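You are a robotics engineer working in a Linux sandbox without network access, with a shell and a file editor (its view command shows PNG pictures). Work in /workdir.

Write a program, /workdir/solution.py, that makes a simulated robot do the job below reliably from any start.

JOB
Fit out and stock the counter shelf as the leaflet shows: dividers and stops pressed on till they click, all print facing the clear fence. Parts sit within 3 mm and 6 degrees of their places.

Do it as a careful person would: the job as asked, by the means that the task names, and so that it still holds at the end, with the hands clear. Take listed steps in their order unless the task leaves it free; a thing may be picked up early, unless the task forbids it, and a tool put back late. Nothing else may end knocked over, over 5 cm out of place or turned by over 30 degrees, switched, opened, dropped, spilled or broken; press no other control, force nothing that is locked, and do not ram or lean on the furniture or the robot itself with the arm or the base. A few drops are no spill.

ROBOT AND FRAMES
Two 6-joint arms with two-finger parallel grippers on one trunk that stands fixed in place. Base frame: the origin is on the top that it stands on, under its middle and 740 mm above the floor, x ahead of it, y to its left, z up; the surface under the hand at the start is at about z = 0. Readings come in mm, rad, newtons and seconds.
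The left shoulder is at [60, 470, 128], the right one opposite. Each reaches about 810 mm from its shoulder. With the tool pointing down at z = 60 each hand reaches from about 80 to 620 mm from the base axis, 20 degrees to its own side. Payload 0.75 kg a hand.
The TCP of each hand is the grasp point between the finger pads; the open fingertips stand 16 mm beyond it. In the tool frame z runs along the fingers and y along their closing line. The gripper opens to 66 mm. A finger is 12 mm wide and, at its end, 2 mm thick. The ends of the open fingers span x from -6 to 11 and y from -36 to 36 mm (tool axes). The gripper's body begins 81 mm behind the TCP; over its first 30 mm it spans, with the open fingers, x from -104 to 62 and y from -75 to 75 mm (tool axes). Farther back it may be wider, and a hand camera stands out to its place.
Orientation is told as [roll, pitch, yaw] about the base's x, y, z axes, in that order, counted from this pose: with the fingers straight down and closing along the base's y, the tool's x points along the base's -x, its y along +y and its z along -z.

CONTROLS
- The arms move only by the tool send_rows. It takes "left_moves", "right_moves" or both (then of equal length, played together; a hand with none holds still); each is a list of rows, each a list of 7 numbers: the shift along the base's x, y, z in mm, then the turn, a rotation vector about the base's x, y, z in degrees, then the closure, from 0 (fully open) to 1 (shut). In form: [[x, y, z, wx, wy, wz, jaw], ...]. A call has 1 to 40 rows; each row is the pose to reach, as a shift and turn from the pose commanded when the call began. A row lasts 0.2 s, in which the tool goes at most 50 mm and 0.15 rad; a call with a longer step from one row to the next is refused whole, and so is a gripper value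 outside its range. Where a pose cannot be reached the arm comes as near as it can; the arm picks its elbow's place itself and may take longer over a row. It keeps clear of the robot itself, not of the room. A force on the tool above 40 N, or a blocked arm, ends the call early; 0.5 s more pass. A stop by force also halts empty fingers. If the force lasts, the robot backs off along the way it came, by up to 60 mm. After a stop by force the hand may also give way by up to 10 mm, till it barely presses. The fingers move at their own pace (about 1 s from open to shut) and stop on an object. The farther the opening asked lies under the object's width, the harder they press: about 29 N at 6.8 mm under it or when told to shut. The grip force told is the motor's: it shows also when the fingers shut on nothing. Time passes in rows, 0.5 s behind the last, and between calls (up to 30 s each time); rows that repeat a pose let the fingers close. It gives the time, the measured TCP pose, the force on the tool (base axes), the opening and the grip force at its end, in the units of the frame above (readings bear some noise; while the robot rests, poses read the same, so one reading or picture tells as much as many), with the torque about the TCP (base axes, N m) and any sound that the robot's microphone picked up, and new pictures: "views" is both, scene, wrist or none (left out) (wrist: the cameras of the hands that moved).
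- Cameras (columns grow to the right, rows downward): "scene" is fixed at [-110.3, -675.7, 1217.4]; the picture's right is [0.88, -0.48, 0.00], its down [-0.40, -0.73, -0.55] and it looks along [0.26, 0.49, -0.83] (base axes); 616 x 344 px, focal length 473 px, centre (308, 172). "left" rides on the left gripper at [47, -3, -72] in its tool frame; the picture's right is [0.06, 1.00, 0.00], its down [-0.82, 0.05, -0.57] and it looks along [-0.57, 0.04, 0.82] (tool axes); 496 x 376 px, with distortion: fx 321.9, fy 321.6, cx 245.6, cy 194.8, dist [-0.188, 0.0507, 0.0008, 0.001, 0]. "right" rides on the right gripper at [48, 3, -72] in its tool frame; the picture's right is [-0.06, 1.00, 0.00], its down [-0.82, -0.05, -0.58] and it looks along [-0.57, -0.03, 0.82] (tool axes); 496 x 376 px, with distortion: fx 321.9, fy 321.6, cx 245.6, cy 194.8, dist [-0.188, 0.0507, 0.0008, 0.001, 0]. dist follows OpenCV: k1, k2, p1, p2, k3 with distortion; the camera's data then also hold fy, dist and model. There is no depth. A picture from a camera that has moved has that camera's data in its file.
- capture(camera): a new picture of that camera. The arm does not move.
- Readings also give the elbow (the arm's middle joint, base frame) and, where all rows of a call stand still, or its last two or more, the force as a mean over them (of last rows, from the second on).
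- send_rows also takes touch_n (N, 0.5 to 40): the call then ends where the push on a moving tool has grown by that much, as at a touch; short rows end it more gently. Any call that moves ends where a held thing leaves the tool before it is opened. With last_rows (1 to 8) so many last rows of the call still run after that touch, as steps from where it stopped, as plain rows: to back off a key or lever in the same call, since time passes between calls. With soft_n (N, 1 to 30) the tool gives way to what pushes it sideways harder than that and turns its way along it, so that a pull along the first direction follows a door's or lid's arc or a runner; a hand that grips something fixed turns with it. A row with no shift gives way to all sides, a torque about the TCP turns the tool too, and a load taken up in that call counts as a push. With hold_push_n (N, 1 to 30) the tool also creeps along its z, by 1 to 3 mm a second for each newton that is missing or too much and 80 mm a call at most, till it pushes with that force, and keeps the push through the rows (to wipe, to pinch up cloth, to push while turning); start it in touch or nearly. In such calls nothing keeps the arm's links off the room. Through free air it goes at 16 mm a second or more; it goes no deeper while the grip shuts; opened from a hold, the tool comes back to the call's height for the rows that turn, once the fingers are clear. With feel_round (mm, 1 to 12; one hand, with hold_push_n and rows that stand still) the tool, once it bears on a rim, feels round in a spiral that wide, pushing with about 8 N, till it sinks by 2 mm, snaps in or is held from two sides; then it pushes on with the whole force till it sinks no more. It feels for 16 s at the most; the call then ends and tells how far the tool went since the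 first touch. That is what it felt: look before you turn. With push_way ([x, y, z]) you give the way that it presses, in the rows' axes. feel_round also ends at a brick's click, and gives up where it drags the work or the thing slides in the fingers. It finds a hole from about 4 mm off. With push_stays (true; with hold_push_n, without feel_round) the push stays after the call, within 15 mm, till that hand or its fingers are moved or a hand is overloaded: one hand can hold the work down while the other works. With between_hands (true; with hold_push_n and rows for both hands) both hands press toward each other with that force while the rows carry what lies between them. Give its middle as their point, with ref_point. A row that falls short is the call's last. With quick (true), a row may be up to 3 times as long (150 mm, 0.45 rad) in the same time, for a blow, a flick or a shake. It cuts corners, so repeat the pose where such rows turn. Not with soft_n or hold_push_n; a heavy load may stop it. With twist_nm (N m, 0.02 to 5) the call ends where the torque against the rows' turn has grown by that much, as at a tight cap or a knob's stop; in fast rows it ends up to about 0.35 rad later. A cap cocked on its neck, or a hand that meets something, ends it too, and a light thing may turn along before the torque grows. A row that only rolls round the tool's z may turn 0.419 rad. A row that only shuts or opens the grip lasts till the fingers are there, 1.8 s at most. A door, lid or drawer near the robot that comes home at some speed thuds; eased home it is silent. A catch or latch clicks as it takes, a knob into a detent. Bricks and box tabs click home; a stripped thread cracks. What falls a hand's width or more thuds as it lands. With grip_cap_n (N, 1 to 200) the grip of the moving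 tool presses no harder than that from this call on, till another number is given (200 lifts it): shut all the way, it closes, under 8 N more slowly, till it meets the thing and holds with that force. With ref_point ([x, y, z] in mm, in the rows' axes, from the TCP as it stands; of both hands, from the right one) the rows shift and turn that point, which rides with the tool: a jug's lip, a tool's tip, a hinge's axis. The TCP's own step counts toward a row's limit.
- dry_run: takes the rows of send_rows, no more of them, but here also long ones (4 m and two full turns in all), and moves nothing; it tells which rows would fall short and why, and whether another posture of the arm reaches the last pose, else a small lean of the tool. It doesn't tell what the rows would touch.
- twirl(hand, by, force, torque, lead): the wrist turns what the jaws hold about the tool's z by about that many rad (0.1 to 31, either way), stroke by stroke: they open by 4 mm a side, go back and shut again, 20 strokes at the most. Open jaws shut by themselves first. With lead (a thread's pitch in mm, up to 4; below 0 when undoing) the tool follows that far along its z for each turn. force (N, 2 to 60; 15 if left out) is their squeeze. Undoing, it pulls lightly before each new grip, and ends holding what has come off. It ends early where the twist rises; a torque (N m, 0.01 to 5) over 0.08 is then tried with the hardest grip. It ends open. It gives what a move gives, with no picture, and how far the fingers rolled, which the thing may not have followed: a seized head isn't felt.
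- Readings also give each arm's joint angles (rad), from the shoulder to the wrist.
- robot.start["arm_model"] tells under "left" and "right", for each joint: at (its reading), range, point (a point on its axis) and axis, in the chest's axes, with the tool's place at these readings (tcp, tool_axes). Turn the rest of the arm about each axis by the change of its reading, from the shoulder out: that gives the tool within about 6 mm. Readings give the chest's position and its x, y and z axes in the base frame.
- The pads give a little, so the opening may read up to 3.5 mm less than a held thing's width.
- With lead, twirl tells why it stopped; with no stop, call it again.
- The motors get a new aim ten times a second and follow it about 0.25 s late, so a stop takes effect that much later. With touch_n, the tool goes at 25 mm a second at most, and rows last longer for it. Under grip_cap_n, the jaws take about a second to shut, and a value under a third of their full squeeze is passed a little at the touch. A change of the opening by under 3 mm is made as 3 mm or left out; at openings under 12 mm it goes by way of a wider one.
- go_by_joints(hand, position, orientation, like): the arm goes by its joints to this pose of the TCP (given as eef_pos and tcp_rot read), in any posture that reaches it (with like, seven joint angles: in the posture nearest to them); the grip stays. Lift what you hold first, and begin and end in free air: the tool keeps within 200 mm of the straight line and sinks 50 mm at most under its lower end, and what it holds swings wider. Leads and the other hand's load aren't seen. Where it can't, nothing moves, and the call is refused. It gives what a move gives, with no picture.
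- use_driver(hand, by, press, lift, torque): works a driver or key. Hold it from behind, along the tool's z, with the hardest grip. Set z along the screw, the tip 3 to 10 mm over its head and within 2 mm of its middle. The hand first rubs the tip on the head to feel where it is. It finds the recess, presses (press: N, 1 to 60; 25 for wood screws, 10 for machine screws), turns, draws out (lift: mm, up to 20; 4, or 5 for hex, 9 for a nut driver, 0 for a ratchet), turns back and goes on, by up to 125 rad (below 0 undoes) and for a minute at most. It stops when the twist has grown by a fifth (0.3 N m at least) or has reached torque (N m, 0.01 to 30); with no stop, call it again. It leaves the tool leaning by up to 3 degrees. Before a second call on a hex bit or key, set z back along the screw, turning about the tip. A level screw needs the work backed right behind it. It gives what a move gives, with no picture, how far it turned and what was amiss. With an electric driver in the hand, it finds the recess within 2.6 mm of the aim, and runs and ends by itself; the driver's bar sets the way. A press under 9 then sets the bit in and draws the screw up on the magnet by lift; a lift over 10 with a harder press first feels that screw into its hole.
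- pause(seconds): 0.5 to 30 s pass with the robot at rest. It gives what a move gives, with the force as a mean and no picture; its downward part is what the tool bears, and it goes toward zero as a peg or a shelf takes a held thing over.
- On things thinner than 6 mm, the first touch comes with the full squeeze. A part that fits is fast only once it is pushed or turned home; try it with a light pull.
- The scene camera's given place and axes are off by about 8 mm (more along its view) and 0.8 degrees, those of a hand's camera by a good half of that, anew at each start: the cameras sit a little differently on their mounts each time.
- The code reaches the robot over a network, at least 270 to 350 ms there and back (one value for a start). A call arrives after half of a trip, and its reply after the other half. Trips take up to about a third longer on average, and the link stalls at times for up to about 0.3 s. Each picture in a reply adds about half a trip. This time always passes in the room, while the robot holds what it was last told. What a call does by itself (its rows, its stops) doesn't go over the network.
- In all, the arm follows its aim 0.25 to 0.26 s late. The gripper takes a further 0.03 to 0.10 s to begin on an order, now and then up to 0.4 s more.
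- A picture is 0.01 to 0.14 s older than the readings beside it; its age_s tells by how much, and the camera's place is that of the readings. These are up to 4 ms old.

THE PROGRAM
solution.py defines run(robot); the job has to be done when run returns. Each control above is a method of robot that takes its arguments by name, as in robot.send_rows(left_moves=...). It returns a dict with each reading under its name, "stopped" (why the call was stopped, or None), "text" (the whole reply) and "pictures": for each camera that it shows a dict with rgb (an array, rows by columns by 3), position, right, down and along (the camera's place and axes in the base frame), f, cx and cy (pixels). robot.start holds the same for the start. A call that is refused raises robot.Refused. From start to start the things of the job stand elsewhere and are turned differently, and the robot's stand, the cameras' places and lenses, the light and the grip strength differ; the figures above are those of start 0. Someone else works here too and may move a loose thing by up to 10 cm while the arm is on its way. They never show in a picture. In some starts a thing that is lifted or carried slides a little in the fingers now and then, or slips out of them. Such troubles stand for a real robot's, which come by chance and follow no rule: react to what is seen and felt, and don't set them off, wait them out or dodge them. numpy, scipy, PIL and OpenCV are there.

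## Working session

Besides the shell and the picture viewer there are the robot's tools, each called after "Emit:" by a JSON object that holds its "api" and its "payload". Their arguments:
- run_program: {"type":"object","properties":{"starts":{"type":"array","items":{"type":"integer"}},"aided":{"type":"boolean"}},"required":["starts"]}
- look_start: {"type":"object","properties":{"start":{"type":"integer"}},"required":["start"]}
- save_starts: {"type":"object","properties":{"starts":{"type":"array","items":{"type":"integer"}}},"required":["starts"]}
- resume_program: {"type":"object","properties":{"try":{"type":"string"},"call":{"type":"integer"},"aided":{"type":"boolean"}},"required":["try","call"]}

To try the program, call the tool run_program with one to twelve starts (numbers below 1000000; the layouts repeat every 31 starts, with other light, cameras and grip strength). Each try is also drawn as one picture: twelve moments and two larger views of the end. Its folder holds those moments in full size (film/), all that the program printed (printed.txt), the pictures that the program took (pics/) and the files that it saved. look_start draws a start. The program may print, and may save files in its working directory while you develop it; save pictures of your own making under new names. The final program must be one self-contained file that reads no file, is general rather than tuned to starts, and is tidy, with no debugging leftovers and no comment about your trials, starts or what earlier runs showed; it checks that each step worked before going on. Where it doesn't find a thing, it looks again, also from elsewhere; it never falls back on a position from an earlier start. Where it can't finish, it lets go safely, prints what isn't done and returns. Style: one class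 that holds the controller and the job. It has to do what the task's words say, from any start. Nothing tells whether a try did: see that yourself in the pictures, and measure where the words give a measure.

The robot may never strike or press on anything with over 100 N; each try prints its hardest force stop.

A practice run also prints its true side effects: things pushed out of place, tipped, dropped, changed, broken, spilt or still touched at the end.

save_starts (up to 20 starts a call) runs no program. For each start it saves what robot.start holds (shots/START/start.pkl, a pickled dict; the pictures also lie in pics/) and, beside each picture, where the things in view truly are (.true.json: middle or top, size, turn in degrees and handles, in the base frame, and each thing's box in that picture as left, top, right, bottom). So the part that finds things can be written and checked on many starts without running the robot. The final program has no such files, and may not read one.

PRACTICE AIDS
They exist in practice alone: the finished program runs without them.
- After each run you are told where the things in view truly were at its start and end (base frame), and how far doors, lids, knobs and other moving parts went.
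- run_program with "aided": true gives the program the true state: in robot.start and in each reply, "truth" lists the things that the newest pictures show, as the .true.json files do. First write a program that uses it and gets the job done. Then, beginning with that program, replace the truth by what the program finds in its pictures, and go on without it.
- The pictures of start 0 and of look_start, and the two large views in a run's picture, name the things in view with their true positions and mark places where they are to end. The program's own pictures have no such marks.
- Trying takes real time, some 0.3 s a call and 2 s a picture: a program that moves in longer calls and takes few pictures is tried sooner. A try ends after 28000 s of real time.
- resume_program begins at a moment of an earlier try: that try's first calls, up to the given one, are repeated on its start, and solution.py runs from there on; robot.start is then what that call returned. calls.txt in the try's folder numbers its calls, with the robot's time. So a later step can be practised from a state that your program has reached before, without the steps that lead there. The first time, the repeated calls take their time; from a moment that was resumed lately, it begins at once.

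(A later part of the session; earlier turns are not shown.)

```bash
cd /workdir; cat src/b_shapes.py src/c_vision.py
```

```text
# ---------------------------------------------------------------- shapes
# A shape holds its boxes and samples of its edges. Each sample is a row: point, tangent, the
# normals of its two faces, the way to its brighter side (zero if unknown) and a weight.

UP = np.array([0, 0, 1.0])
NOWHERE = np.zeros(3)


def edge(a, b, normals, spacing, bright=NOWHERE, weight=1.0):
    a, b = np.array(a, float), np.array(b, float)
    count = max(1, round(norm(b - a) / spacing))
    return [np.r_[a + (b - a) * (k + .5) / count, (b - a) / norm(b - a), normals[0], normals[1], bright, weight]
            for k in range(count)]


def rectangle(x, y, a, b, z):
    return [(x - a, y - b, z), (x + a, y - b, z), (x + a, y + b, z), (x - a, y + b, z)]


def loft(rings, spacing, weights=1.0, lit=None):
    """Edges of the convex solid through rings of corners; lit is its 'cap' or 'band' if that is bright."""
    rings = np.array(rings, float)
    count, corners = rings.shape[:2]
    weights = np.broadcast_to(weights, count)

    def normal(*face):
        v = np.cross(face, np.roll(face, -1, 0)).sum(0)
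        return v / norm(v) * np.sign(v @ (np.mean(face, 0) - rings.mean((0, 1))))

    faces = [[normal(*rings[0])] * corners]
    faces += [[normal(a[k - 1], a[k], b[k], b[k - 1]) for k in range(corners)] for a, b in zip(rings, rings[1:])]
    faces += [[normal(*rings[-1])] * corners]
    rows = []
    for r, k in itertools.product(range(count), range(corners)):
        below, above, bright = faces[r][k], faces[r + 1][k], NOWHERE
        if lit == 'cap' and r == count - 1:
            bright = -below * (1, 1, 0)
        if lit == 'band' and max(below[2], above[2]) > .7:
            bright = -below if r == 0 else -above
        rows += edge(rings[r, k - 1], rings[r, k], (below, above), spacing, bright, weights[r])
        if r < count - 1:
            beside = faces[r + 1][(k + 1) % corners]
            if above @ beside < .5 and norm(rings[r + 1, k] - rings[r, k]) > 2.7:
                rows += edge(rings[r, k], rings[r + 1, k], (above, beside), spacing, NOWHERE, weights[r])
    return rows


def block(x, y, a, b, z0, z1, spacing, weights=1.0):
    rows = loft([rectangle(x, y, a, b, z0), rectangle(x, y, a, b, z1)], spacing, weights)
    return rows, [((x - a, y - b, z0), (x + a, y + b, z1))]


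def slot(y, a, b, z0, z1, inner_a, inner_b, spacing):
    rows, boxes = block(0, y, a, b, z0, z1, spacing, (.5, 1))
    rim = np.array(rectangle(0, y, inner_a, inner_b, z1))
    for k in range(4):
        rows += edge(rim[k - 1], rim[k], (UP, UP), spacing, np.cross(rim[k] - rim[k - 1], UP))
    return rows, boxes


def peg(x, y, a, b, spacing):
    rings = [rectangle(x, y, a, b, DECK), rectangle(x, y, a, b, PEG_TOP - 2.4),
             rectangle(x, y, a - .9, b - .9, PEG_TOP)]
    return loft(rings, spacing, (.4, .6, 1), 'cap'), [((x - a, y - b, DECK), (x + a, y + b, PEG_TOP - 2.4))]


def blade(a, z0, z1, radius, spacing, lit=None):
    """An upright plate, 3 mm thick, with rounded upper corners."""
    arc = [(a - radius * (1 - np.cos(t)), z1 - radius * (1 - np.sin(t))) for t in np.linspace(0, np.pi / 2, 5)]
    outline = [(-a, z0), (a, z0)] + arc + [(-x, z) for x, z in arc[::-1]]
    rows = loft([[(x, y, z) for x, z in outline] for y in (-1.5, 1.5)], spacing, 1.0, lit)
    return rows, [((-a, -1.5, z0), (a, 1.5, z1 - radius)), ((-a + .6 * radius, -1.5, z0), (a - .6 * radius, 1.5, z1))]


def make_shape(*pieces):
    rows = np.array([row for piece in pieces for row in piece[0]])
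    boxes = [box for piece in pieces for box in piece[1]]
    corners = np.array(boxes, float).reshape(-1, 3) if boxes else rows[:, :3]
    return Record(points=rows[:, :3], tangents=rows[:, 3:6], normals=(rows[:, 6:9], rows[:, 9:12]),
                  bright=rows[:, 12:15], weights=rows[:, 15], low=corners.min(0), high=corners.max(0),
                  solids=[solid(np.eye(4), low, high) for low, high in boxes])


def finger_edges(opening):
    rows, back = [], (-UP, -UP)
    for side in (1, -1):
        far, near = np.array([-1.9, side * opening / 2, TIP[2]]), np.array([8.26, side * (opening / 2 + .95), TIP[2]])
        outer, inner = np.array([5, side * 10.95, -25]), np.array([-12.55, side * 3.45, -35])
        rows += edge(near + .08 * outer, near + outer, back, 1.5, (1, 0, 0))
        rows += edge(far + .06 * inner, far + inner, back, 1.5, (0, -side, 0))
        rows += edge(far + (1.5, 0, 0), far + (9.5, 0, 0), back, 1.3, (0, -side, 0))
    return make_shape((rows, []))


# The shelf's frame: x along it, y from the fence back to the header, z up from the table.
DECK, PEG_TOP = 18.0, 26.0
RAILS, RAIL_Y = (-133.5, -24.5, 44.5, 133.5), .3
STUDS, STUD_Y = (-79.0, 10.0, 89.0), 1.0
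FENCE_Y, HEADER_Y, PACK_Y = -64.2, 66.7, -32.6
# The holder's frame: x along it, y from its fence to its header, z up from the table.
HOLDER_FLOOR, HOLDER_SLOTS = 8.0, 24.0
PACK_SIZES = {'green': (90, 45, 68), 'blue': (50, 45, 90), 'red': (70, 45, 75)}

SHAPES = {
    'shelf': make_shape(block(0, 0, 148.2, 78.2, 3, DECK, 5, (.3, 1)),
                        slot(FENCE_Y, 140, 6.4, DECK, 28, 136, 2.7, 5),
                        slot(HEADER_Y, 94.8, 6.4, DECK, 38, 90.9, 2.5, 5),
                        *[peg(x, RAIL_Y, 2.75, 45, 4) for x in RAILS],
                        *[peg(x, STUD_Y, 11.8, 4.3, 3) for x in STUDS]),
    'holder': make_shape(block(0, 0, 145, 37.5, 0, HOLDER_FLOOR, 5),
                         block(0, -HOLDER_SLOTS, 140, 6.5, HOLDER_FLOOR, 18, 5),
                         block(0, HOLDER_SLOTS, 95, 6.5, HOLDER_FLOOR, 25, 5)),
    'stop': make_shape(block(0, 0, 16, 8.2, 0, 11, 2), blade(16, 11, 42, 8, 2)),
    'divider': make_shape(block(0, 0, 48.9, 7, 0, 10.8, 3, .7), blade(54, 10.8, 55, 12.2, 3, 'band')),
    'fence': make_shape(block(0, 0, 135, 2, 0, 34, 4)),
    'header': make_shape(block(0, 0, 90, 2, 0, 135, 4)),
    **{kind: make_shape(block(0, 0, a / 2, b / 2, 0, c, 3, (.5, 1))) for kind, (a, b, c) in PACK_SIZES.items()},
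}


def solids_of(kind, T):
    return [(T @ middle, half) for middle, half in SHAPES[kind].solids]


# ---------------------------------------------------------------- pictures

def make_view(picture):
    axes = np.array([picture['right'], picture['down'], picture['along']]).T
    rgb = np.ascontiguousarray(picture['rgb'])
    return Record(rgb=rgb, pose=pose(Rotation.from_matrix(axes).as_matrix(), picture['position']),
                  focal=np.array([picture['f'], picture.get('fy', picture['f'])]),
                  centre=np.array([picture['cx'], picture['cy']]),
                  lens=np.array(picture.get('dist', np.zeros(5)), float),
                  covered=np.zeros(rgb.shape[:2], bool), slopes=None, tints=None)


def project(view, points):
    """Pixels of points in the base frame, and their depths."""
    P = (points - view.pose[:3, 3]) @ view.pose[:3, :3]
    depth = np.maximum(P[..., 2], 1.0)
    x, y = P[..., 0] / depth, P[..., 1] / depth
    r = np.minimum(x * x + y * y, 1.8)
    k1, k2, p1, p2, k3 = view.lens
    gain = 1 + r * (k1 + r * (k2 + r * k3))
    bent = np.stack([x * gain + 2 * p1 * x * y + p2 * (r + 2 * x * x),
                     y * gain + p1 * (r + 2 * y * y) + 2 * p2 * x * y], -1)
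    return bent * view.focal + view.centre, P[..., 2]


def in_sight(view, points):
    """Which points fall on a part of the picture that the hand's own fingers leave free."""
    pixels, depth = project(view, points)
    height, width = view.covered.shape
    u, v = np.clip(pixels[..., 0], 0, width - 1).astype(int), np.clip(pixels[..., 1], 0, height - 1).astype(int)
    return (depth > 20) & (u > 2) & (u < width - 4) & (v > 2) & (v < height - 4) & ~view.covered[v, u]


def sample(image, pixels):
    grid = pixels.astype(np.float32).reshape(-1, pixels.shape[-2], 2)
    return cv2.remap(image, grid, None, cv2.INTER_LINEAR).reshape(pixels.shape[:-1] + image.shape[2:])


def finger_cover(view, tool, opening):
    """The pixels that the hand's own fingers fill."""
    wedge = np.zeros(view.covered.shape, np.uint8)
    for side in (1, -1):
        def corners(z, side=side):
            x0, x1, inner, outer = finger_section(z, opening)
            return [(x0, side * (inner + .045 * (TIP[2] - z)), z), (x1 - 1, side * (outer - 1), z),
                    (x1, side * inner, z), (x0, side * outer, z)]
        for z in np.arange(TIP[2], -50, -8):
            pixels, depth = project(view, apply(tool, corners(z) + corners(z - 8)))
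            if (depth > 8).all():
                cv2.fillConvexPoly(wedge, cv2.convexHull(np.round(pixels).astype(np.int32)), 1)
    dark = (cv2.blur(view.rgb, (3, 3)).max(2) < 55).astype(np.uint8)
    dark = cv2.morphologyEx(dark, cv2.MORPH_OPEN, np.ones((15, 15), np.uint8))
    dark[:int(view.centre[1])] = 0
    wedge |= dark & cv2.dilate(wedge, np.ones((61, 61), np.uint8))
    return cv2.dilate(wedge, cv2.getStructuringElement(cv2.MORPH_ELLIPSE, (9, 9))) > 0


def slopes(view):
    """Colour gradients along the columns and rows, relative to the brightness round about."""
    if view.slopes is None:
        image = cv2.GaussianBlur(view.rgb.astype(np.float32), (0, 0), .5)
        level = 32 * (cv2.GaussianBlur(image.mean(2), (0, 0), 8)[..., None] + 25)
        view.slopes = cv2.Scharr(image, -1, 1, 0) / level, cv2.Scharr(image, -1, 0, 1) / level
    return view.slopes


def visible_samples(view, shape, T, blockers):
    eye, points = apply(inverse(T), view.pose[:3, 3]), apply(T, shape.points)
    way = eye - shape.points
    way /= np.linalg.norm(way, axis=1)[:, None]
    facing = np.maximum(*[(way * n).sum(1) for n in shape.normals]) > .01
    index = np.flatnonzero(facing & (np.abs((way * shape.tangents).sum(1)) < .985) & in_sight(view, points))
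    index = index[~hidden(eye, shape.points[index], shape.solids, -.3)]
    return index[~hidden(view.pose[:3, 3], points[index], blockers, 1.0)]


def find_edges(view, shape, T, index, reach):
    """For each edge sample: its normal in the picture, and the places and strengths of edges along that."""
    points = apply(T, shape.points[index])
    pixels = project(view, points)[0]
    along = project(view, points + .3 * shape.tangents[index] @ T[:3, :3].T)[0] - pixels
    along /= np.linalg.norm(along, axis=1)[:, None] + 1e-9
    across = np.c_[-along[:, 1], along[:, 0]]
    bright = ((project(view, points + .01 * shape.bright[index] @ T[:3, :3].T)[0] - pixels) * across).sum(1)
    offsets = np.arange(-reach - 1, reach + 1.01, .5)
    line = pixels[:, None] + offsets[None, :, None] * across[:, None]
    du, dv = [sum(sample(slope, line + s * along[:, None]) for s in (-1.5, 0, 1.5)) / 3 for slope in slopes(view)]
    rise = du * across[:, 0, None, None] + dv * across[:, 1, None, None]
    skew = du * along[:, 0, None, None] + dv * along[:, 1, None, None]
    size = np.sqrt((rise ** 2).mean(2))
    middle = size[:, 1:-1]
    strength = np.maximum(middle - 1.5 * np.sqrt((skew ** 2).mean(2))[:, 1:-1], 0)
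    strength *= (middle > size[:, :-2]) & (middle >= size[:, 2:])
    strength *= np.where(rise.sum(2)[:, 1:-1] * bright[:, None] < -1e-9, .03, 1)
    strength *= sample(view.covered.astype(np.float32), line)[:, 1:-1] < .5
    best, rows = np.argsort(-strength, axis=1)[:, :4], np.arange(len(index))[:, None]
    before, peak, after = size[rows, best], size[rows, best + 1], size[rows, best + 2]
    fine = np.clip(.5 * (before - after) / np.minimum(before - 2 * peak + after, -1e-9), -.5, .5)
    strength = strength[rows, best]
    strength = strength ** 2 / (strength ** 2 + .012 ** 2) * (strength / (strength[:, :1] + 1e-9)) ** .4
    return across, (pixels * across).sum(1)[:, None] + offsets[best + 1] + .5 * fine, strength


def fit_shape(views, shape, guess, frame, spread, reaches=(8, 4, 2), blockers=(), start=None):
    """Lays the shape's edges on those in the views.

    spread tells how far the pose may lie from the guess, as shifts and turns in the given frame.
    The result holds the pose, the share of the visible edges that were found and their count.
    """
    T = guess if start is None else start
    prior, axes = np.diag(1 / np.array(spread, float) ** 2), frame[:3, :3]
    result = Record(pose=T, score=0.0, count=0, information=prior)
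    for reach in reaches:
        seen = [(view, visible_samples(view, shape, T, blockers)) for view in views]
        seen = [(view, index, *find_edges(view, shape, T, index, reach)) for view, index in seen if len(index) > 3]
        if not seen:
            return result
        for width in np.geomspace(.6 * reach, max(.25 * reach, .5), 4):
            change = inverse(frame) @ T @ inverse(guess) @ frame
            H, g = prior.copy(), -prior @ np.r_[change[:3, 3], cv2.Rodrigues(change[:3, :3])[0][:, 0]]
            found = total = 0
            for view, index, across, places, strength in seen:
                points = apply(T, shape.points[index])
                here = (project(view, points + np.vstack([NOWHERE, .05 * axes.T])[:, None])[0] * across).sum(2)
                slope = (here[1:] - here[0]).T / .05
                J = np.c_[slope, np.cross((points - frame[:3, 3]) @ axes, slope)]
                gaps = places - here[0][:, None]
                likely = strength * np.exp(-.5 * (gaps / width) ** 2)
                mass = likely.sum(1)
                weight = .3 * shape.weights[index] * mass / (mass + .15) / width ** 2
                H += (J.T * weight) @ J
                g += J.T @ (weight * (likely * gaps).sum(1) / (mass + 1e-9))
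                found += shape.weights[index] @ (strength * np.exp(-.5 * (gaps / .8) ** 2)).max(1)
                total += shape.weights[index].sum()
            T = frame @ from_twist(np.linalg.solve(H, g)) @ inverse(frame) @ T
        result = Record(pose=T, score=found / total, count=sum(len(s[1]) for s in seen), information=H)
    return result


def best_fit(views, shape, guess, frame, spread, tries, reaches=(8, 4, 2), blockers=()):
    """The best of several fits that begin at poses scattered round the guess."""
    draws = np.random.default_rng(0).normal(size=(tries, 6)) * spread * .7
    draws[0] = 0
    fits = [fit_shape(views, shape, guess, frame, spread, reaches, blockers,
                      frame @ from_twist(d) @ inverse(frame) @ guess) for d in draws]
    most = max(fit.count for fit in fits) + 1
    return max(fits, key=lambda fit: fit.score * min(1, 1.25 * fit.count / most))
```

```bash
cd /workdir; cat base.py mont.py t8.py; cat solution.py | head -80
```

```text
import numpy as np, cv2, pickle, time
from scipy.spatial.transform import Rotation as Rot
np.set_printoptions(precision=1,suppress=True,linewidth=200)
R0=np.diag([-1.,1.,-1.])
def rv(v): return cv2.Rodrigues(np.asarray(v,float))[0]
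def logR(R): return Rot.from_matrix(R).as_rotvec()
def Rx(a): return rv([np.radians(a),0,0])
def Ry(a): return rv([0,np.radians(a),0])
def Rz(a): return rv([0,0,np.radians(a)])
def TT(R=None,p=(0,0,0)):
    T=np.eye(4); T[:3,3]=p
    if R is not None: T[:3,:3]=R
    return T
def rpy(r,p,y): return Rz(y)@Ry(p)@Rx(r)@R0
IDX=[0,1,3,4,5,6]
class Arm:
    def __init__(s,m,chest):
        s.at=np.array(m['at'])[IDX]; s.rng=np.array(m['range'])[IDX]
        s.pt=np.array(m['point'])[IDX]+chest; s.ax=np.array(m['axis'])[IDX]; s.ax/=np.linalg.norm(s.ax,axis=1)[:,None]
        s.T=TT(Rot.from_matrix(np.array(m['tool_axes']).T).as_matrix(),np.array(m['tcp'])+chest)
    def fk(s,q,jac=False):
        M=np.eye(4); A=[];P=[]
        for i in range(6):
            A.append(M[:3,:3]@s.ax[i]);P.append(M[:3,:3]@s.pt[i]+M[:3,3])
            R=rv(s.ax[i]*(q[i]-s.at[i])); M=M@TT(R,s.pt[i]-R@s.pt[i])
        T=M@s.T
        if not jac: return T
        A=np.array(A);P=np.array(P)
        return T,np.vstack([np.cross(A,T[:3,3]-P).T,A.T])
    def ik(s,T,q):
        q=np.array(q,float)
        for it in range(60):
            C,J=s.fk(q,True); e=np.r_[T[:3,3]-C[:3,3],200*logR(T[:3,:3]@C[:3,:3].T)]
            if np.abs(e).max()<.05: return q
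            J[3:]*=200
            d=np.linalg.solve(J.T@J+25*np.eye(6),J.T@e); d*=min(1,.4/np.abs(d).max())
            q=np.clip(q+d,s.rng[:,0]+.03,s.rng[:,1]-.03)
        return None
class Ctl:
    def __init__(s,robot):
        s.r=robot; s.last=robot.start; s.cmd={}; s.jaw={'left':0.,'right':0.}; s.log=[]
        for h in ('left','right'): s.cmd[h]=s.pose(h)
        if 'arm_model' in robot.start:
            s.arm={h:Arm(robot.start['arm_model'][h],np.array([0,0,128.])) for h in s.cmd}
        s.log.append(('start','',robot.start))
    def q(s,h): return np.array(s.last[h+'_joint angles'])[IDX]
    def pose(s,h):
        return np.array(s.last[h+'_eef_pos'],float), Rot.from_euler('xyz',s.last[h+'_tcp_rot']).as_matrix()@R0
    def ok(s,h,p,R):
        p0,Ra=s.cmd[h]; q=s.q(h); w=logR(R@Ra.T)
        for k in np.linspace(.125,1,8):
            q=s.arm[h].ik(TT(rv(w*k)@Ra,p0+(np.array(p)-p0)*k),q)
            if q is None or q[2]<.3: return False
        return True
    def move(s,h,p,R=None,jaw=None,step=40,rstep=0.13,hold=0,**kw):
        p0,Ra=s.cmd[h]; p=np.array(p,float)
        if R is None: R=Ra
        if jaw is not None: s.jaw[h]=jaw
        w=logR(R@Ra.T); d=p-p0
        n=int(max(1,np.ceil(np.linalg.norm(d)/step),np.ceil(np.linalg.norm(w)/rstep)))
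        rows=[[*(d*k/n),*np.degrees(w*k/n),s.jaw[h]] for k in range(1,n+1)]
        rows+= [rows[-1]]*hold
        rows=[[float(x) for x in r] for r in rows]
        s.last=s.r.send_rows(**{h+'_moves':rows},**kw); s.cmd[h]=(p,R)
        if s.last['stopped'] or 'out of reach' in s.last['text']:
            print('!!',s.last['stopped'],s.last['text'].split('\n')[-1]); s.cmd[h]=s.pose(h)
        return s.last
    def snap(s,h,tag=''):
        r=s.r.capture(camera=h); r={**s.last,**r}; s.log.append((tag,h,r)); return r
    def save(s): pickle.dump(s.log,open('log.pkl','wb'))
CAM=TT(np.array([[0,1,0],[-.82,0,-.572],[-.572,0,.82]]).T,[47,0,-72])
def look(target,dist,az,el):
    """camera looks at the target from dist, heading az, el below the horizon; target lies 12 deg under the axis"""
    R=rpy(0,el-67,az)
    d=Rz(az)@np.array([np.cos(np.radians(el)),0,-np.sin(np.radians(el))])
    return np.array(target)-d*dist-R@CAM[:3,3],R
import sys,cv2,numpy as np,glob
def mont(files,dst,cols=3,s=1,rot=False,crop=None):
    ims=[]
    for f in files:
        im=cv2.imread(f) if isinstance(f,str) else f
        if crop: im=im[crop[1]:crop[3],crop[0]:crop[2]]
        if rot: im=np.ascontiguousarray(im[::-1,::-1])
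        im=cv2.resize(im,None,fx=s,fy=s,interpolation=cv2.INTER_CUBIC if s>=1 else cv2.INTER_AREA)
        if isinstance(f,str): cv2.putText(im,'/'.join(f.split('/')[-3::2])[:-4],(2,12),0,.45,(0,255,255),1)
        ims.append(im)
    H=max(i.shape[0] for i in ims);W=max(i.shape[1] for i in ims)
    rows=(len(ims)+cols-1)//cols
    o=np.zeros((rows*H,cols*W,3),np.uint8)
    for k,im in enumerate(ims): o[k//cols*H:k//cols*H+im.shape[0],k%cols*W:k%cols*W+im.shape[1]]=im
    cv2.imwrite(dst,o)
if __name__=='__main__':
    a=sys.argv
    mont(a[5:],a[1],int(a[2]),float(a[3]),a[4]=='r')
import sys,pickle,glob
exec(''.join(open(f'src/{f}.py').read() for f in ('a_geom','b_shapes','c_vision')))
from mont import mont
np.set_printoptions(precision=2,suppress=True,linewidth=200)
ims=[]
L=pickle.load(open('runs/006_start5/log.pkl','rb'))
for h in HANDS:
    R=[r for tag,hh,r in L if hh==h]
    for k,r in enumerate(R):
        v=make_view(r['pictures'][h]); T=pose(Rotation.from_euler('xyz',r[h+'_tcp_rot']).as_matrix(),r[h+'_eef_pos'])@DOWN
        if k==0:
            f=best_fit([v],finger_edges(66),T,T,(6,6,8,.006,.006,.006),12,(24,12,6,3,2)); X=inverse(T)@f.pose; print(f.score,X[:3,3])
        m=finger_cover(v,T@X,r[h+'_opening']); im=v.rgb[...,::-1].copy(); im[m,2]+=60
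        if k in(0,3,6): ims.append(im)
    arm=make_arm(L[0][2]['arm_model'][h],np.array([0,0,128.]))
    import time; t=time.time(); n=0; rg=np.random.default_rng(0)
    for k in range(300):
        q=rg.uniform([-.3,-.5,.6,-.8,.4,-2.9],[1.8,.8,2.2,.8,2,2.9]); q2=natural_joints(arm,forward(arm,q)[0]); n+=q2 is not None and abs(q2-q).max()<.01
    print(n,time.time()-t)
mont(ims,'v/a.png',3,.8,True)
import numpy as np, cv2, pickle, time
from scipy.spatial.transform import Rotation as Rot
np.set_printoptions(precision=1,suppress=True,linewidth=200)
R0=np.diag([-1.,1.,-1.])
def rv(v): return cv2.Rodrigues(np.asarray(v,float))[0]
def logR(R): return Rot.from_matrix(R).as_rotvec()
def Rx(a): return rv([np.radians(a),0,0])
def Ry(a): return rv([0,np.radians(a),0])
def Rz(a): return rv([0,0,np.radians(a)])
def TT(R=None,p=(0,0,0)):
    T=np.eye(4); T[:3,3]=p
    if R is not None: T[:3,:3]=R
    return T
def rpy(r,p,y): return Rz(y)@Ry(p)@Rx(r)@R0
IDX=[0,1,3,4,5,6]
class Arm:
    def __init__(s,m,chest):
        s.at=np.array(m['at'])[IDX]; s.rng=np.array(m['range'])[IDX]
        s.pt=np.array(m['point'])[IDX]+chest; s.ax=np.array(m['axis'])[IDX]; s.ax/=np.linalg.norm(s.ax,axis=1)[:,None]
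        s.T=TT(Rot.from_matrix(np.array(m['tool_axes']).T).as_matrix(),np.array(m['tcp'])+chest)
    def fk(s,q,jac=False):
        M=np.eye(4); A=[];P=[]
        for i in range(6):
            A.append(M[:3,:3]@s.ax[i]);P.append(M[:3,:3]@s.pt[i]+M[:3,3])
            R=rv(s.ax[i]*(q[i]-s.at[i])); M=M@TT(R,s.pt[i]-R@s.pt[i])
        T=M@s.T
        if not jac: return T
        A=np.array(A);P=np.array(P)
        return T,np.vstack([np.cross(A,T[:3,3]-P).T,A.T])
    def ik(s,T,q):
        q=np.array(q,float)
        for it in range(60):
            C,J=s.fk(q,True); e=np.r_[T[:3,3]-C[:3,3],200*logR(T[:3,:3]@C[:3,:3].T)]
            if np.abs(e).max()<.05: return q
            J[3:]*=200
            d=np.linalg.solve(J.T@J+25*np.eye(6),J.T@e); d*=min(1,.4/np.abs(d).max())
            q=np.clip(q+d,s.rng[:,0]+.03,s.rng[:,1]-.03)
        return None
class Ctl:
    def __init__(s,robot):
        s.r=robot; s.last=robot.start; s.cmd={}; s.jaw={'left':0.,'right':0.}; s.log=[]
        for h in ('left','right'): s.cmd[h]=s.pose(h)
        if 'arm_model' in robot.start:
            s.arm={h:Arm(robot.start['arm_model'][h],np.array([0,0,128.])) for h in s.cmd}
        s.log.append(('start','',robot.start))
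    def q(s,h): return np.array(s.last[h+'_joint angles'])[IDX]
    def pose(s,h):
        return np.array(s.last[h+'_eef_pos'],float), Rot.from_euler('xyz',s.last[h+'_tcp_rot']).as_matrix()@R0
    def ok(s,h,p,R):
        p0,Ra=s.cmd[h]; q=s.q(h); w=logR(R@Ra.T)
        for k in np.linspace(.125,1,8):
            q=s.arm[h].ik(TT(rv(w*k)@Ra,p0+(np.array(p)-p0)*k),q)
            if q is None or q[2]<.3: return False
        return True
    def move(s,h,p,R=None,jaw=None,step=40,rstep=0.13,hold=0,**kw):
        p0,Ra=s.cmd[h]; p=np.array(p,float)
        if R is None: R=Ra
        if jaw is not None: s.jaw[h]=jaw
        w=logR(R@Ra.T); d=p-p0
        n=int(max(1,np.ceil(np.linalg.norm(d)/step),np.ceil(np.linalg.norm(w)/rstep)))
        rows=[[*(d*k/n),*np.degrees(w*k/n),s.jaw[h]] for k in range(1,n+1)]
        rows+= [rows[-1]]*hold
        rows=[[float(x) for x in r] for r in rows]
        s.last=s.r.send_rows(**{h+'_moves':rows},**kw); s.cmd[h]=(p,R)
        if s.last['stopped'] or 'out of reach' in s.last['text']:
            print('!!',s.last['stopped'],s.last['text'].split('\n')[-1]); s.cmd[h]=s.pose(h)
        return s.last
    def snap(s,h,tag=''):
        r=s.r.capture(camera=h); r={**s.last,**r}; s.log.append((tag,h,r)); return r
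    def save(s): pickle.dump(s.log,open('log.pkl','wb'))
CAM=TT(np.array([[0,1,0],[-.82,0,-.572],[-.572,0,.82]]).T,[47,0,-72])
def look(target,dist,az,el):
    """camera looks at the target from dist, heading az, el below the horizon; target lies 12 deg under the axis"""
    R=rpy(0,el-67,az)
    d=Rz(az)@np.array([np.cos(np.radians(el)),0,-np.sin(np.radians(el))])
    return np.array(target)-d*dist-R@CAM[:3,3],R
def run(robot):
    c=Ctl(robot); D=[]; rg=np.random.default_rng(0)
    for h,sg in (('left',1),('right',-1)): c.move(h,[300,sg*450,300],rpy(0,0,0))
    for h,sg in (('left',1),('right',-1)):
```

View /workdir/start0/pics/000_scene.png

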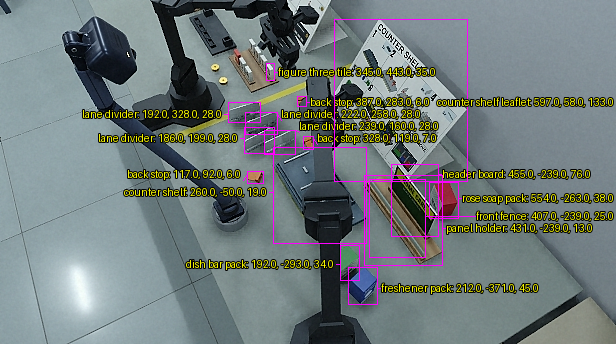

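```bash
cd /workdir; ls shots/0 shots/0/pics; python3 -c "
import json
d=json.load(open('shots/0/pics/000_scene.true.json'))
print(type(d)); 
for t in (d if isinstance(d,list) else d.get('things',d)): print(t)
"; ls runs/007_start3; cat vis0.py | head -40
```

```text
shots/0:
pics
start.pkl

shots/0/pics:
000_left.json
000_left.png
000_left.true.json
000_right.json
000_right.png
000_right.true.json
000_scene.json
000_scene.png
000_scene.true.json
<class 'dict'>
{'name': 'counter shelf', 'centre': [260.0, -50.0, 19.0], 'size': [296.0, 156.0, 38.0], 'yaw': -90.0, 'tilt': 0, 'foot_top_z': [0.0, 38.0], 'box': [273, 147, 366, 243]}
{'name': 'front fence', 'centre': [407.0, -239.0, 25.0], 'size': [270.0, 4.0, 34.0], 'yaw': -90.0, 'tilt': 0, 'foot_top_z': [8.0, 42.0], 'box': [369, 179, 425, 257]}
{'name': 'header board', 'centre': [455.0, -239.0, 76.0], 'size': [180.0, 4.0, 135.0], 'yaw': -90.0, 'tilt': 0, 'foot_top_z': [8.0, 143.0], 'box': [391, 164, 438, 236]}
{'name': 'dish bar pack', 'centre': [192.0, -293.0, 34.0], 'size': [90.0, 45.0, 68.0], 'yaw': -169.0, 'tilt': 0, 'foot_top_z': [0.0, 68.0], 'box': [340, 245, 359, 280]}
{'name': 'freshener pack', 'centre': [212.0, -371.0, 45.0], 'size': [50.0, 45.0, 90.0], 'yaw': 14.0, 'tilt': 0, 'foot_top_z': [0.0, 90.0], 'box': [348, 267, 377, 304]}
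{'name': 'rose soap pack', 'centre': [554.0, -263.0, 38.0], 'size': [70.0, 45.0, 75.0], 'yaw': 72.0, 'tilt': 0, 'foot_top_z': [0.0, 75.0], 'box': [429, 182, 458, 218]}
{'name': 'lane divider', 'centre': [239.0, 160.0, 28.0], 'size': [14.0, 108.0, 55.0], 'yaw': -88.0, 'tilt': 0, 'foot_top_z': [0.0, 55.0], 'box': [264, 130, 295, 154]}
{'name': 'lane divider', 'centre': [186.0, 199.0, 28.0], 'size': [14.0, 108.0, 55.0], 'yaw': -84.0, 'tilt': 0, 'foot_top_z': [0.0, 55.0], 'box': [244, 127, 274, 153]}
{'name': 'lane divider', 'centre': [222.0, 258.0, 28.0], 'size': [14.0, 108.0, 55.0], 'yaw': -93.0, 'tilt': 0, 'foot_top_z': [0.0, 55.0], 'box': [245, 112, 277, 134]}
{'name': 'lane divider', 'centre': [192.0, 328.0, 28.0], 'size': [14.0, 108.0, 55.0], 'yaw': -96.0, 'tilt': 0, 'foot_top_z': [0.0, 55.0], 'box': [228, 102, 260, 122]}
{'name': 'back stop', 'centre': [117.0, 92.0, 6.0], 'size': [32.0, 17.0, 42.0], 'yaw': -137.0, 'tilt': 101, 'foot_top_z': [-6.0, 18.0], 'box': [247, 171, 263, 183]}
{'name': 'back stop', 'centre': [328.0, 119.0, 7.0], 'size': [32.0, 17.0, 42.0], 'yaw': 0.0, 'tilt': 97, 'foot_top_z': [-4.0, 18.0], 'box': [303, 136, 313, 149]}
{'name': 'back stop', 'centre': [387.0, 283.0, 6.0], 'size': [32.0, 17.0, 42.0], 'yaw': -18.0, 'tilt': 101, 'foot_top_z': [-6.0, 18.0], 'box': [297, 96, 306, 106]}
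{'name': 'panel holder', 'centre': [431.0, -239.0, 13.0], 'size': [290.0, 75.0, 25.0], 'yaw': -90.0, 'tilt': 0, 'foot_top_z': [0.0, 25.0], 'box': [364, 175, 442, 265]}
{'name': 'counter shelf leaflet', 'centre': [597.0, 58.0, 133.0], 'size': [420.0, 193.0, 265.0], 'yaw': -90.0, 'tilt': 0, 'foot_top_z': [0.0, 265.0], 'box': [334, 19, 467, 181]}
{'name': 'figure three tile', 'centre': [345.0, 443.0, 35.0], 'size': [34.0, 12.0, 53.0], 'yaw': -90.0, 'tilt': 0, 'foot_top_z': [8.0, 61.0], 'box': [266, 63, 274, 80]}
calls.txt
dyn.pkl
film
film.png
pics
printed.txt
solution.py
from base import *
def inv(T):
    R=T[:3,:3].T; return TT(R,-R@T[:3,3])
def tf(T,P): return np.asarray(P,float)@T[:3,:3].T+T[:3,3]
class View:
    def __init__(s,pic):
        s.rgb=pic['rgb']; s.h,s.w=s.rgb.shape[:2]
        R=Rot.from_matrix(np.array([pic['right'],pic['down'],pic['along']]).T).as_matrix()
        s.T=TT(R,pic['position']); s.f=np.array([pic['f'],pic.get('fy',pic['f'])]); s.c=np.array([pic['cx'],pic['cy']])
        s.d=np.array(pic.get('dist',np.zeros(5)),float)
    def pix(s,P):
        z=np.maximum(P[...,2],1.); x=P[...,0]/z; y=P[...,1]/z; r=np.minimum(x*x+y*y,1.6); k1,k2,p1,p2,k3=s.d
        g=1+r*(k1+r*(k2+r*k3))
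        return np.stack([x*g+2*p1*x*y+p2*(r+2*x*x),y*g+p1*(r+2*y*y)+2*p2*x*y],-1)*s.f+s.c
    def rays(s,uv):
        K=np.array([[s.f[0],0,s.c[0]],[0,s.f[1],s.c[1]],[0,0,1]])
        n=cv2.undistortPointsIter(np.asarray(uv,float).reshape(-1,1,2),K,s.d,None,None,(3,20,1e-6))[:,0]
        return np.c_[n,np.ones(len(n))]
def truth(r):
    tr={}
    for t in r['truth'] if isinstance(r['truth'],list) else r['truth']['things']: tr.setdefault(t['name'],[]).append(t)
    return tr
```

```bash
cd /workdir; python3 -c "
import pickle,numpy as np,json
s=pickle.load(open('shots/0/start.pkl','rb'))
print(list(s.keys())); print(s['text'][:1500]); print(s['arm_model']['left']); print({k:v for k,v in s['pictures']['left'].items() if k!='rgb'})
for n in range(0,34,4):
    s=pickle.load(open(f'shots/{n}/start.pkl','rb')); print(n,[ (k,s[k]) for k in s if 'chest' in k], s['arm_model']['right']['point'][0],s['left_eef_pos'],s['right_eef_pos'])
"; cat runs/007_start3/calls.txt | head -5
```

```text
['stopped', 'text', 't', 'left_eef_pos', 'left_tcp_rot', 'left_contact_force', 'left_moment', 'left_opening', 'left_grip_force', 'left_joint angles', 'left_elbow', 'right_eef_pos', 'right_tcp_rot', 'right_contact_force', 'right_moment', 'right_opening', 'right_grip_force', 'right_joint angles', 'right_elbow', 'chest position', 'chest axes', 'pictures', 'arm_model']
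t: 0.0
left_eef_pos: [282.6, 214.0, 308.8]
left_tcp_rot: [0.014, 0.012, -0.003]
left_contact_force: [0.0, -0.9, -0.6]
left_moment: [0.0, -0.01, 0.0]
left_opening: 66.0
left_grip_force: 0.1
left_joint angles: [0.855, -0.017, 0.0, 1.321, 0.0, 1.859, 0.852]
left_elbow: [95.2, 429.1, 429.0]
right_eef_pos: [284.5, -38.4, 234.6]
right_tcp_rot: [-0.019, 0.014, 0.011]
right_contact_force: [0.6, 0.6, 0.0]
right_moment: [-0.03, -0.01, 0.02]
right_opening: 66.0
right_grip_force: 0.1
right_joint angles: [1.089, 0.52, 0.0, 0.798, 0.003, 1.848, 1.079]
right_elbow: [153.0, -291.9, 359.1]
chest position: [-0.1, -0.0, 128.0]
chest axes: [[1.0, 0.0004, 0.0], [-0.0004, 1.0, 0.0], [0.0, 0.0, 1.0]]
{'at': [0.85504, -0.01815, 0.0, 1.32139, 0.00052, 1.85843, 0.8512], 'range': [[-3.05433, 3.05433], [-1.81514, 1.22173], [0.0, 0.0], [0.03491, 3.10669], [-3.05433, 3.05433], [-1.8326, 2.19911], [-3.05433, 3.05433]], 'point': [[60.0, 470.0, -48.0], [60.0, 470.0, 0.0], [60.0, 470.0, 0.0], [95.5, 429.2, 301.1], [222.1, 283.6, 354.0], [285.3, 210.9, 380.4], [283.9, 212.4, 275.7]], 'axis': [[0.0, 0.0, -1.0], [0.7546, 0.6562, 0.0], [0.0, 0.0, 0.0], [0.7546, 0.6562, 0.0], [-0.6328, 0.7277, -0.2645], [0.7547, 0.6561, -0.0005], [0.0135, -0.0147, 0.9998]], 'slides': [False, False, False, False, False, False, False], 'tcp': [282.7, 213.8, 180.7], 'tool_axes': [[-0.9999, 0.0031, 0.0127], [0.0033, 0.9999, 0.0147], [-0.0127, 0.0147, -0.9998]]}
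{'position': array([236.5, 209.9, 381.3]), 'right': array([-0.0575,  0.9983,  0.0154]), 'down': array([0.8241, 0.0387, 0.5652]), 'along': array([ 0.5636,  0.0452, -0.8248]), 'f': 321.9, 'cx': 245.6, 'cy': 194.8, 'fy': 321.6, 'dist': array([-0.188 ,  0.0507,  0.0008,  0.001 ,  0.    ]), 'model': 'radial', 'age_s': 0.028}
0 [('chest position', [-0.1, -0.0, 128.0]), ('chest axes', [[1.0, 0.0004, 0.0], [-0.0004, 1.0, 0.0], [0.0, 0.0, 1.0]])] [60.0, -470.0, -48.0] [282.6, 214.0, 308.8] [284.5, -38.4, 234.6]
4 [('chest position', [0.0, -0.0, 128.1]), ('chest axes', [[1.0, 0.0, 0.0], [0.0, 1.0, 0.0], [0.0, 0.0, 1.0]])] [60.0, -470.0, -48.0] [295.9, 194.2, 259.8] [287.0, -10.2, 211.8]
8 [('chest position', [-0.1, 0.0, 128.0]), ('chest axes', [[1.0, 0.0004, 0.0], [-0.0004, 1.0, 0.0], [0.0, 0.0, 1.0]])] [60.0, -470.0, -48.0] [296.7, 193.1, 265.4] [277.0, -79.0, 268.6]
12 [('chest position', [-0.1, 0.2, 127.9]), ('chest axes', [[1.0, 0.0, 0.0], [0.0, 1.0, 0.0], [0.0, 0.0, 1.0]])] [60.0, -470.0, -48.0] [343.1, 238.4, 215.1] [283.3, -52.8, 255.1]
16 [('chest position', [-0.1, 0.1, 127.9]), ('chest axes', [[1.0, 0.0, 0.0], [0.0, 1.0, 0.0], [0.0, 0.0, 1.0]])] [60.0, -470.0, -48.0] [291.3, 202.1, 274.8] [279.6, -64.1, 213.8]
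20 [('chest position', [0.1, 0.0, 128.0]), ('chest axes', [[1.0, 0.0, 0.0], [0.0, 1.0, 0.0], [0.0, 0.0, 1.0]])] [60.0, -470.0, -48.0] [321.0, 147.1, 214.5] [357.7, -214.0, 215.3]
24 [('chest position', [0.0, 0.0, 128.0]), ('chest axes', [[1.0, 0.0004, 0.0], [-0.0004, 1.0, 0.0], [0.0, 0.0, 1.0]])] [60.0, -470.0, -48.0] [362.5, 207.3, 213.9] [341.5, -84.9, 240.8]
28 [('chest position', [0.1, 0.1, 128.1]), ('chest axes', [[1.0, 0.0004, 0.0], [-0.0004, 1.0, 0.0], [0.0, 0.0, 1.0]])] [60.0, -470.0, -48.0] [314.1, 162.4, 275.2] [330.9, -119.7, 214.1]
32 [('chest position', [-0.0, -0.0, 127.9]), ('chest axes', [[1.0, 0.0, 0.0], [0.0, 1.0, 0.0], [0.0, 0.0, 1.0]])] [60.0, -470.0, -48.0] [373.6, 424.2, 290.8] [394.8, -470.7, 202.1]
1 2.2 s send_rows
2 4.8 s send_rows
3 8.4 s send_rows
4 9.4 s send_rows
5 10.4 s send_rows
```

```bash
cd /workdir; python3 -c "
import json,glob,collections
names=collections.Counter()
for n in range(31):
    T={}
    for f in glob.glob(f'shots/{n}/pics/*.true.json'):
        d=json.load(open(f))
        for t in d['things']: T[(t['name'],tuple(t['centre']))]=t
    c=collections.Counter(k[0] for k in T)
    sh=[t for t in T.values() if t['name']=='counter shelf'][0]
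    lf=[(t['centre'][:2],t['yaw']) for t in T.values() if 'leaflet' in t['name']]
    oth=[(t['name'][:14],t['centre'],t['size']) for t in T.values() if not any(w in t['name'] for w in ('counter','fence','header','pack','divider','stop','holder'))]
    print(n,sh['centre'][:2],sh['yaw'],lf,c['lane divider'],c['back stop'],sum('pack' in k[0] for k in T),len(oth),oth[:1])
"
```

```text
0 [260.0, -50.0] -90.0 [([597.0, 58.0], -90.0)] 4 3 3 1 [('figure three t', [345.0, 443.0, 35.0], [34.0, 12.0, 53.0])]
1 [289.0, -5.0] 87.0 [] 4 3 3 3 [('figure four ti', [325.0, 517.0, 35.0], [34.0, 12.0, 53.0])]
2 [141.0, -244.0] 126.0 [([604.0, 510.0], -90.0)] 4 3 3 3 [('figure seven t', [345.0, 387.0, 35.0], [34.0, 12.0, 53.0])]
3 [215.0, -2.0] 106.0 [([648.0, 137.0], -89.0)] 4 3 3 1 [('figure three t', [395.0, 493.0, 35.0], [34.0, 12.0, 53.0])]
4 [260.0, 0.0] -90.0 [([612.0, 118.0], -91.0)] 4 3 3 1 [('figure three t', [345.0, 493.0, 35.0], [34.0, 12.0, 53.0])]
5 [217.0, -178.0] -144.0 [] 4 3 3 2 [('figure three t', [395.0, 293.0, 35.0], [34.0, 12.0, 53.0])]
6 [260.0, -7.0] -99.0 [([669.0, 182.0], -91.0)] 4 3 3 1 [('figure three t', [395.0, 493.0, 35.0], [34.0, 12.0, 53.0])]
7 [310.0, -100.0] -90.0 [([659.0, -39.0], -90.0)] 4 3 3 1 [('figure three t', [395.0, 393.0, 35.0], [34.0, 12.0, 53.0])]
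8 [260.0, -100.0] -90.0 [] 4 3 3 3 [('figure three t', [345.0, 393.0, 35.0], [34.0, 12.0, 53.0])]
9 [260.0, -50.0] -90.0 [([606.0, 154.0], -90.0)] 4 3 2 3 [('figure three t', [345.0, 443.0, 35.0], [34.0, 12.0, 53.0])]
10 [203.0, -99.0] 108.0 [] 4 3 3 3 [('figure three t', [395.0, 393.0, 35.0], [34.0, 12.0, 53.0])]
11 [277.0, -3.0] 93.0 [] 4 3 3 2 [('figure three t', [345.0, 493.0, 35.0], [34.0, 12.0, 53.0])]
12 [170.0, -20.0] 98.0 [] 4 3 3 2 [('figure three t', [395.0, 493.0, 35.0], [34.0, 12.0, 53.0])]
13 [243.0, -14.0] -23.0 [([649.0, 81.0], -89.0)] 4 3 3 1 [('figure three t', [395.0, 493.0, 35.0], [34.0, 12.0, 53.0])]
14 [234.0, 12.0] 36.0 [([652.0, 183.0], -92.0)] 4 3 3 1 [('figure three t', [395.0, 493.0, 35.0], [34.0, 12.0, 53.0])]
15 [343.0, 28.0] 3.0 [] 4 3 3 3 [('figure three t', [345.0, 443.0, 35.0], [34.0, 12.0, 53.0])]
16 [262.0, 4.0] -136.0 [] 4 3 3 2 [('figure three t', [395.0, 493.0, 35.0], [34.0, 12.0, 53.0])]
17 [245.0, -87.0] -131.0 [] 4 3 3 2 [('figure three t', [395.0, 393.0, 35.0], [34.0, 12.0, 53.0])]
18 [260.0, 0.0] -90.0 [([509.0, 197.0], -95.0)] 4 3 3 1 [('figure three t', [345.0, 493.0, 35.0], [34.0, 12.0, 53.0])]
19 [265.0, -8.0] -15.0 [] 4 2 3 4 [('figure three t', [395.0, 493.0, 35.0], [34.0, 12.0, 53.0])]
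20 [232.0, -112.0] -14.0 [([622.0, 104.0], -85.0)] 4 2 3 2 [('figure three t', [395.0, 393.0, 35.0], [34.0, 12.0, 53.0])]
21 [262.0, 30.0] -157.0 [] 4 3 3 2 [('figure three t', [395.0, 493.0, 35.0], [34.0, 12.0, 53.0])]
22 [200.0, -92.0] -93.0 [([662.0, -14.0], -87.0)] 4 3 3 1 [('figure three t', [395.0, 393.0, 35.0], [34.0, 12.0, 53.0])]
23 [229.0, 72.0] -89.0 [] 4 3 3 3 [('figure three t', [345.0, 543.0, 35.0], [34.0, 12.0, 53.0])]
24 [260.0, -50.0] -90.0 [([618.0, 42.0], -90.0)] 4 3 3 1 [('figure three t', [345.0, 443.0, 35.0], [34.0, 12.0, 53.0])]
25 [310.0, -100.0] -90.0 [] 4 3 3 3 [('figure three t', [395.0, 393.0, 35.0], [34.0, 12.0, 53.0])]
26 [213.0, -37.0] -69.0 [([603.0, 70.0], -90.0)] 4 3 3 1 [('figure three t', [345.0, 443.0, 35.0], [34.0, 12.0, 53.0])]
27 [310.0, -100.0] -90.0 [] 4 3 3 2 [('figure three t', [395.0, 393.0, 35.0], [34.0, 12.0, 53.0])]
28 [236.0, -50.0] -12.0 [] 4 3 3 2 [('figure three t', [395.0, 443.0, 35.0], [34.0, 12.0, 53.0])]
29 [255.0, 9.0] 75.0 [([604.0, 92.0], -91.0)] 4 3 3 1 [('figure three t', [345.0, 543.0, 35.0], [34.0, 12.0, 53.0])]
30 [225.0, 56.0] -142.0 [] 4 3 3 2 [('figure three t', [395.0, 543.0, 35.0], [34.0, 12.0, 53.0])]
```

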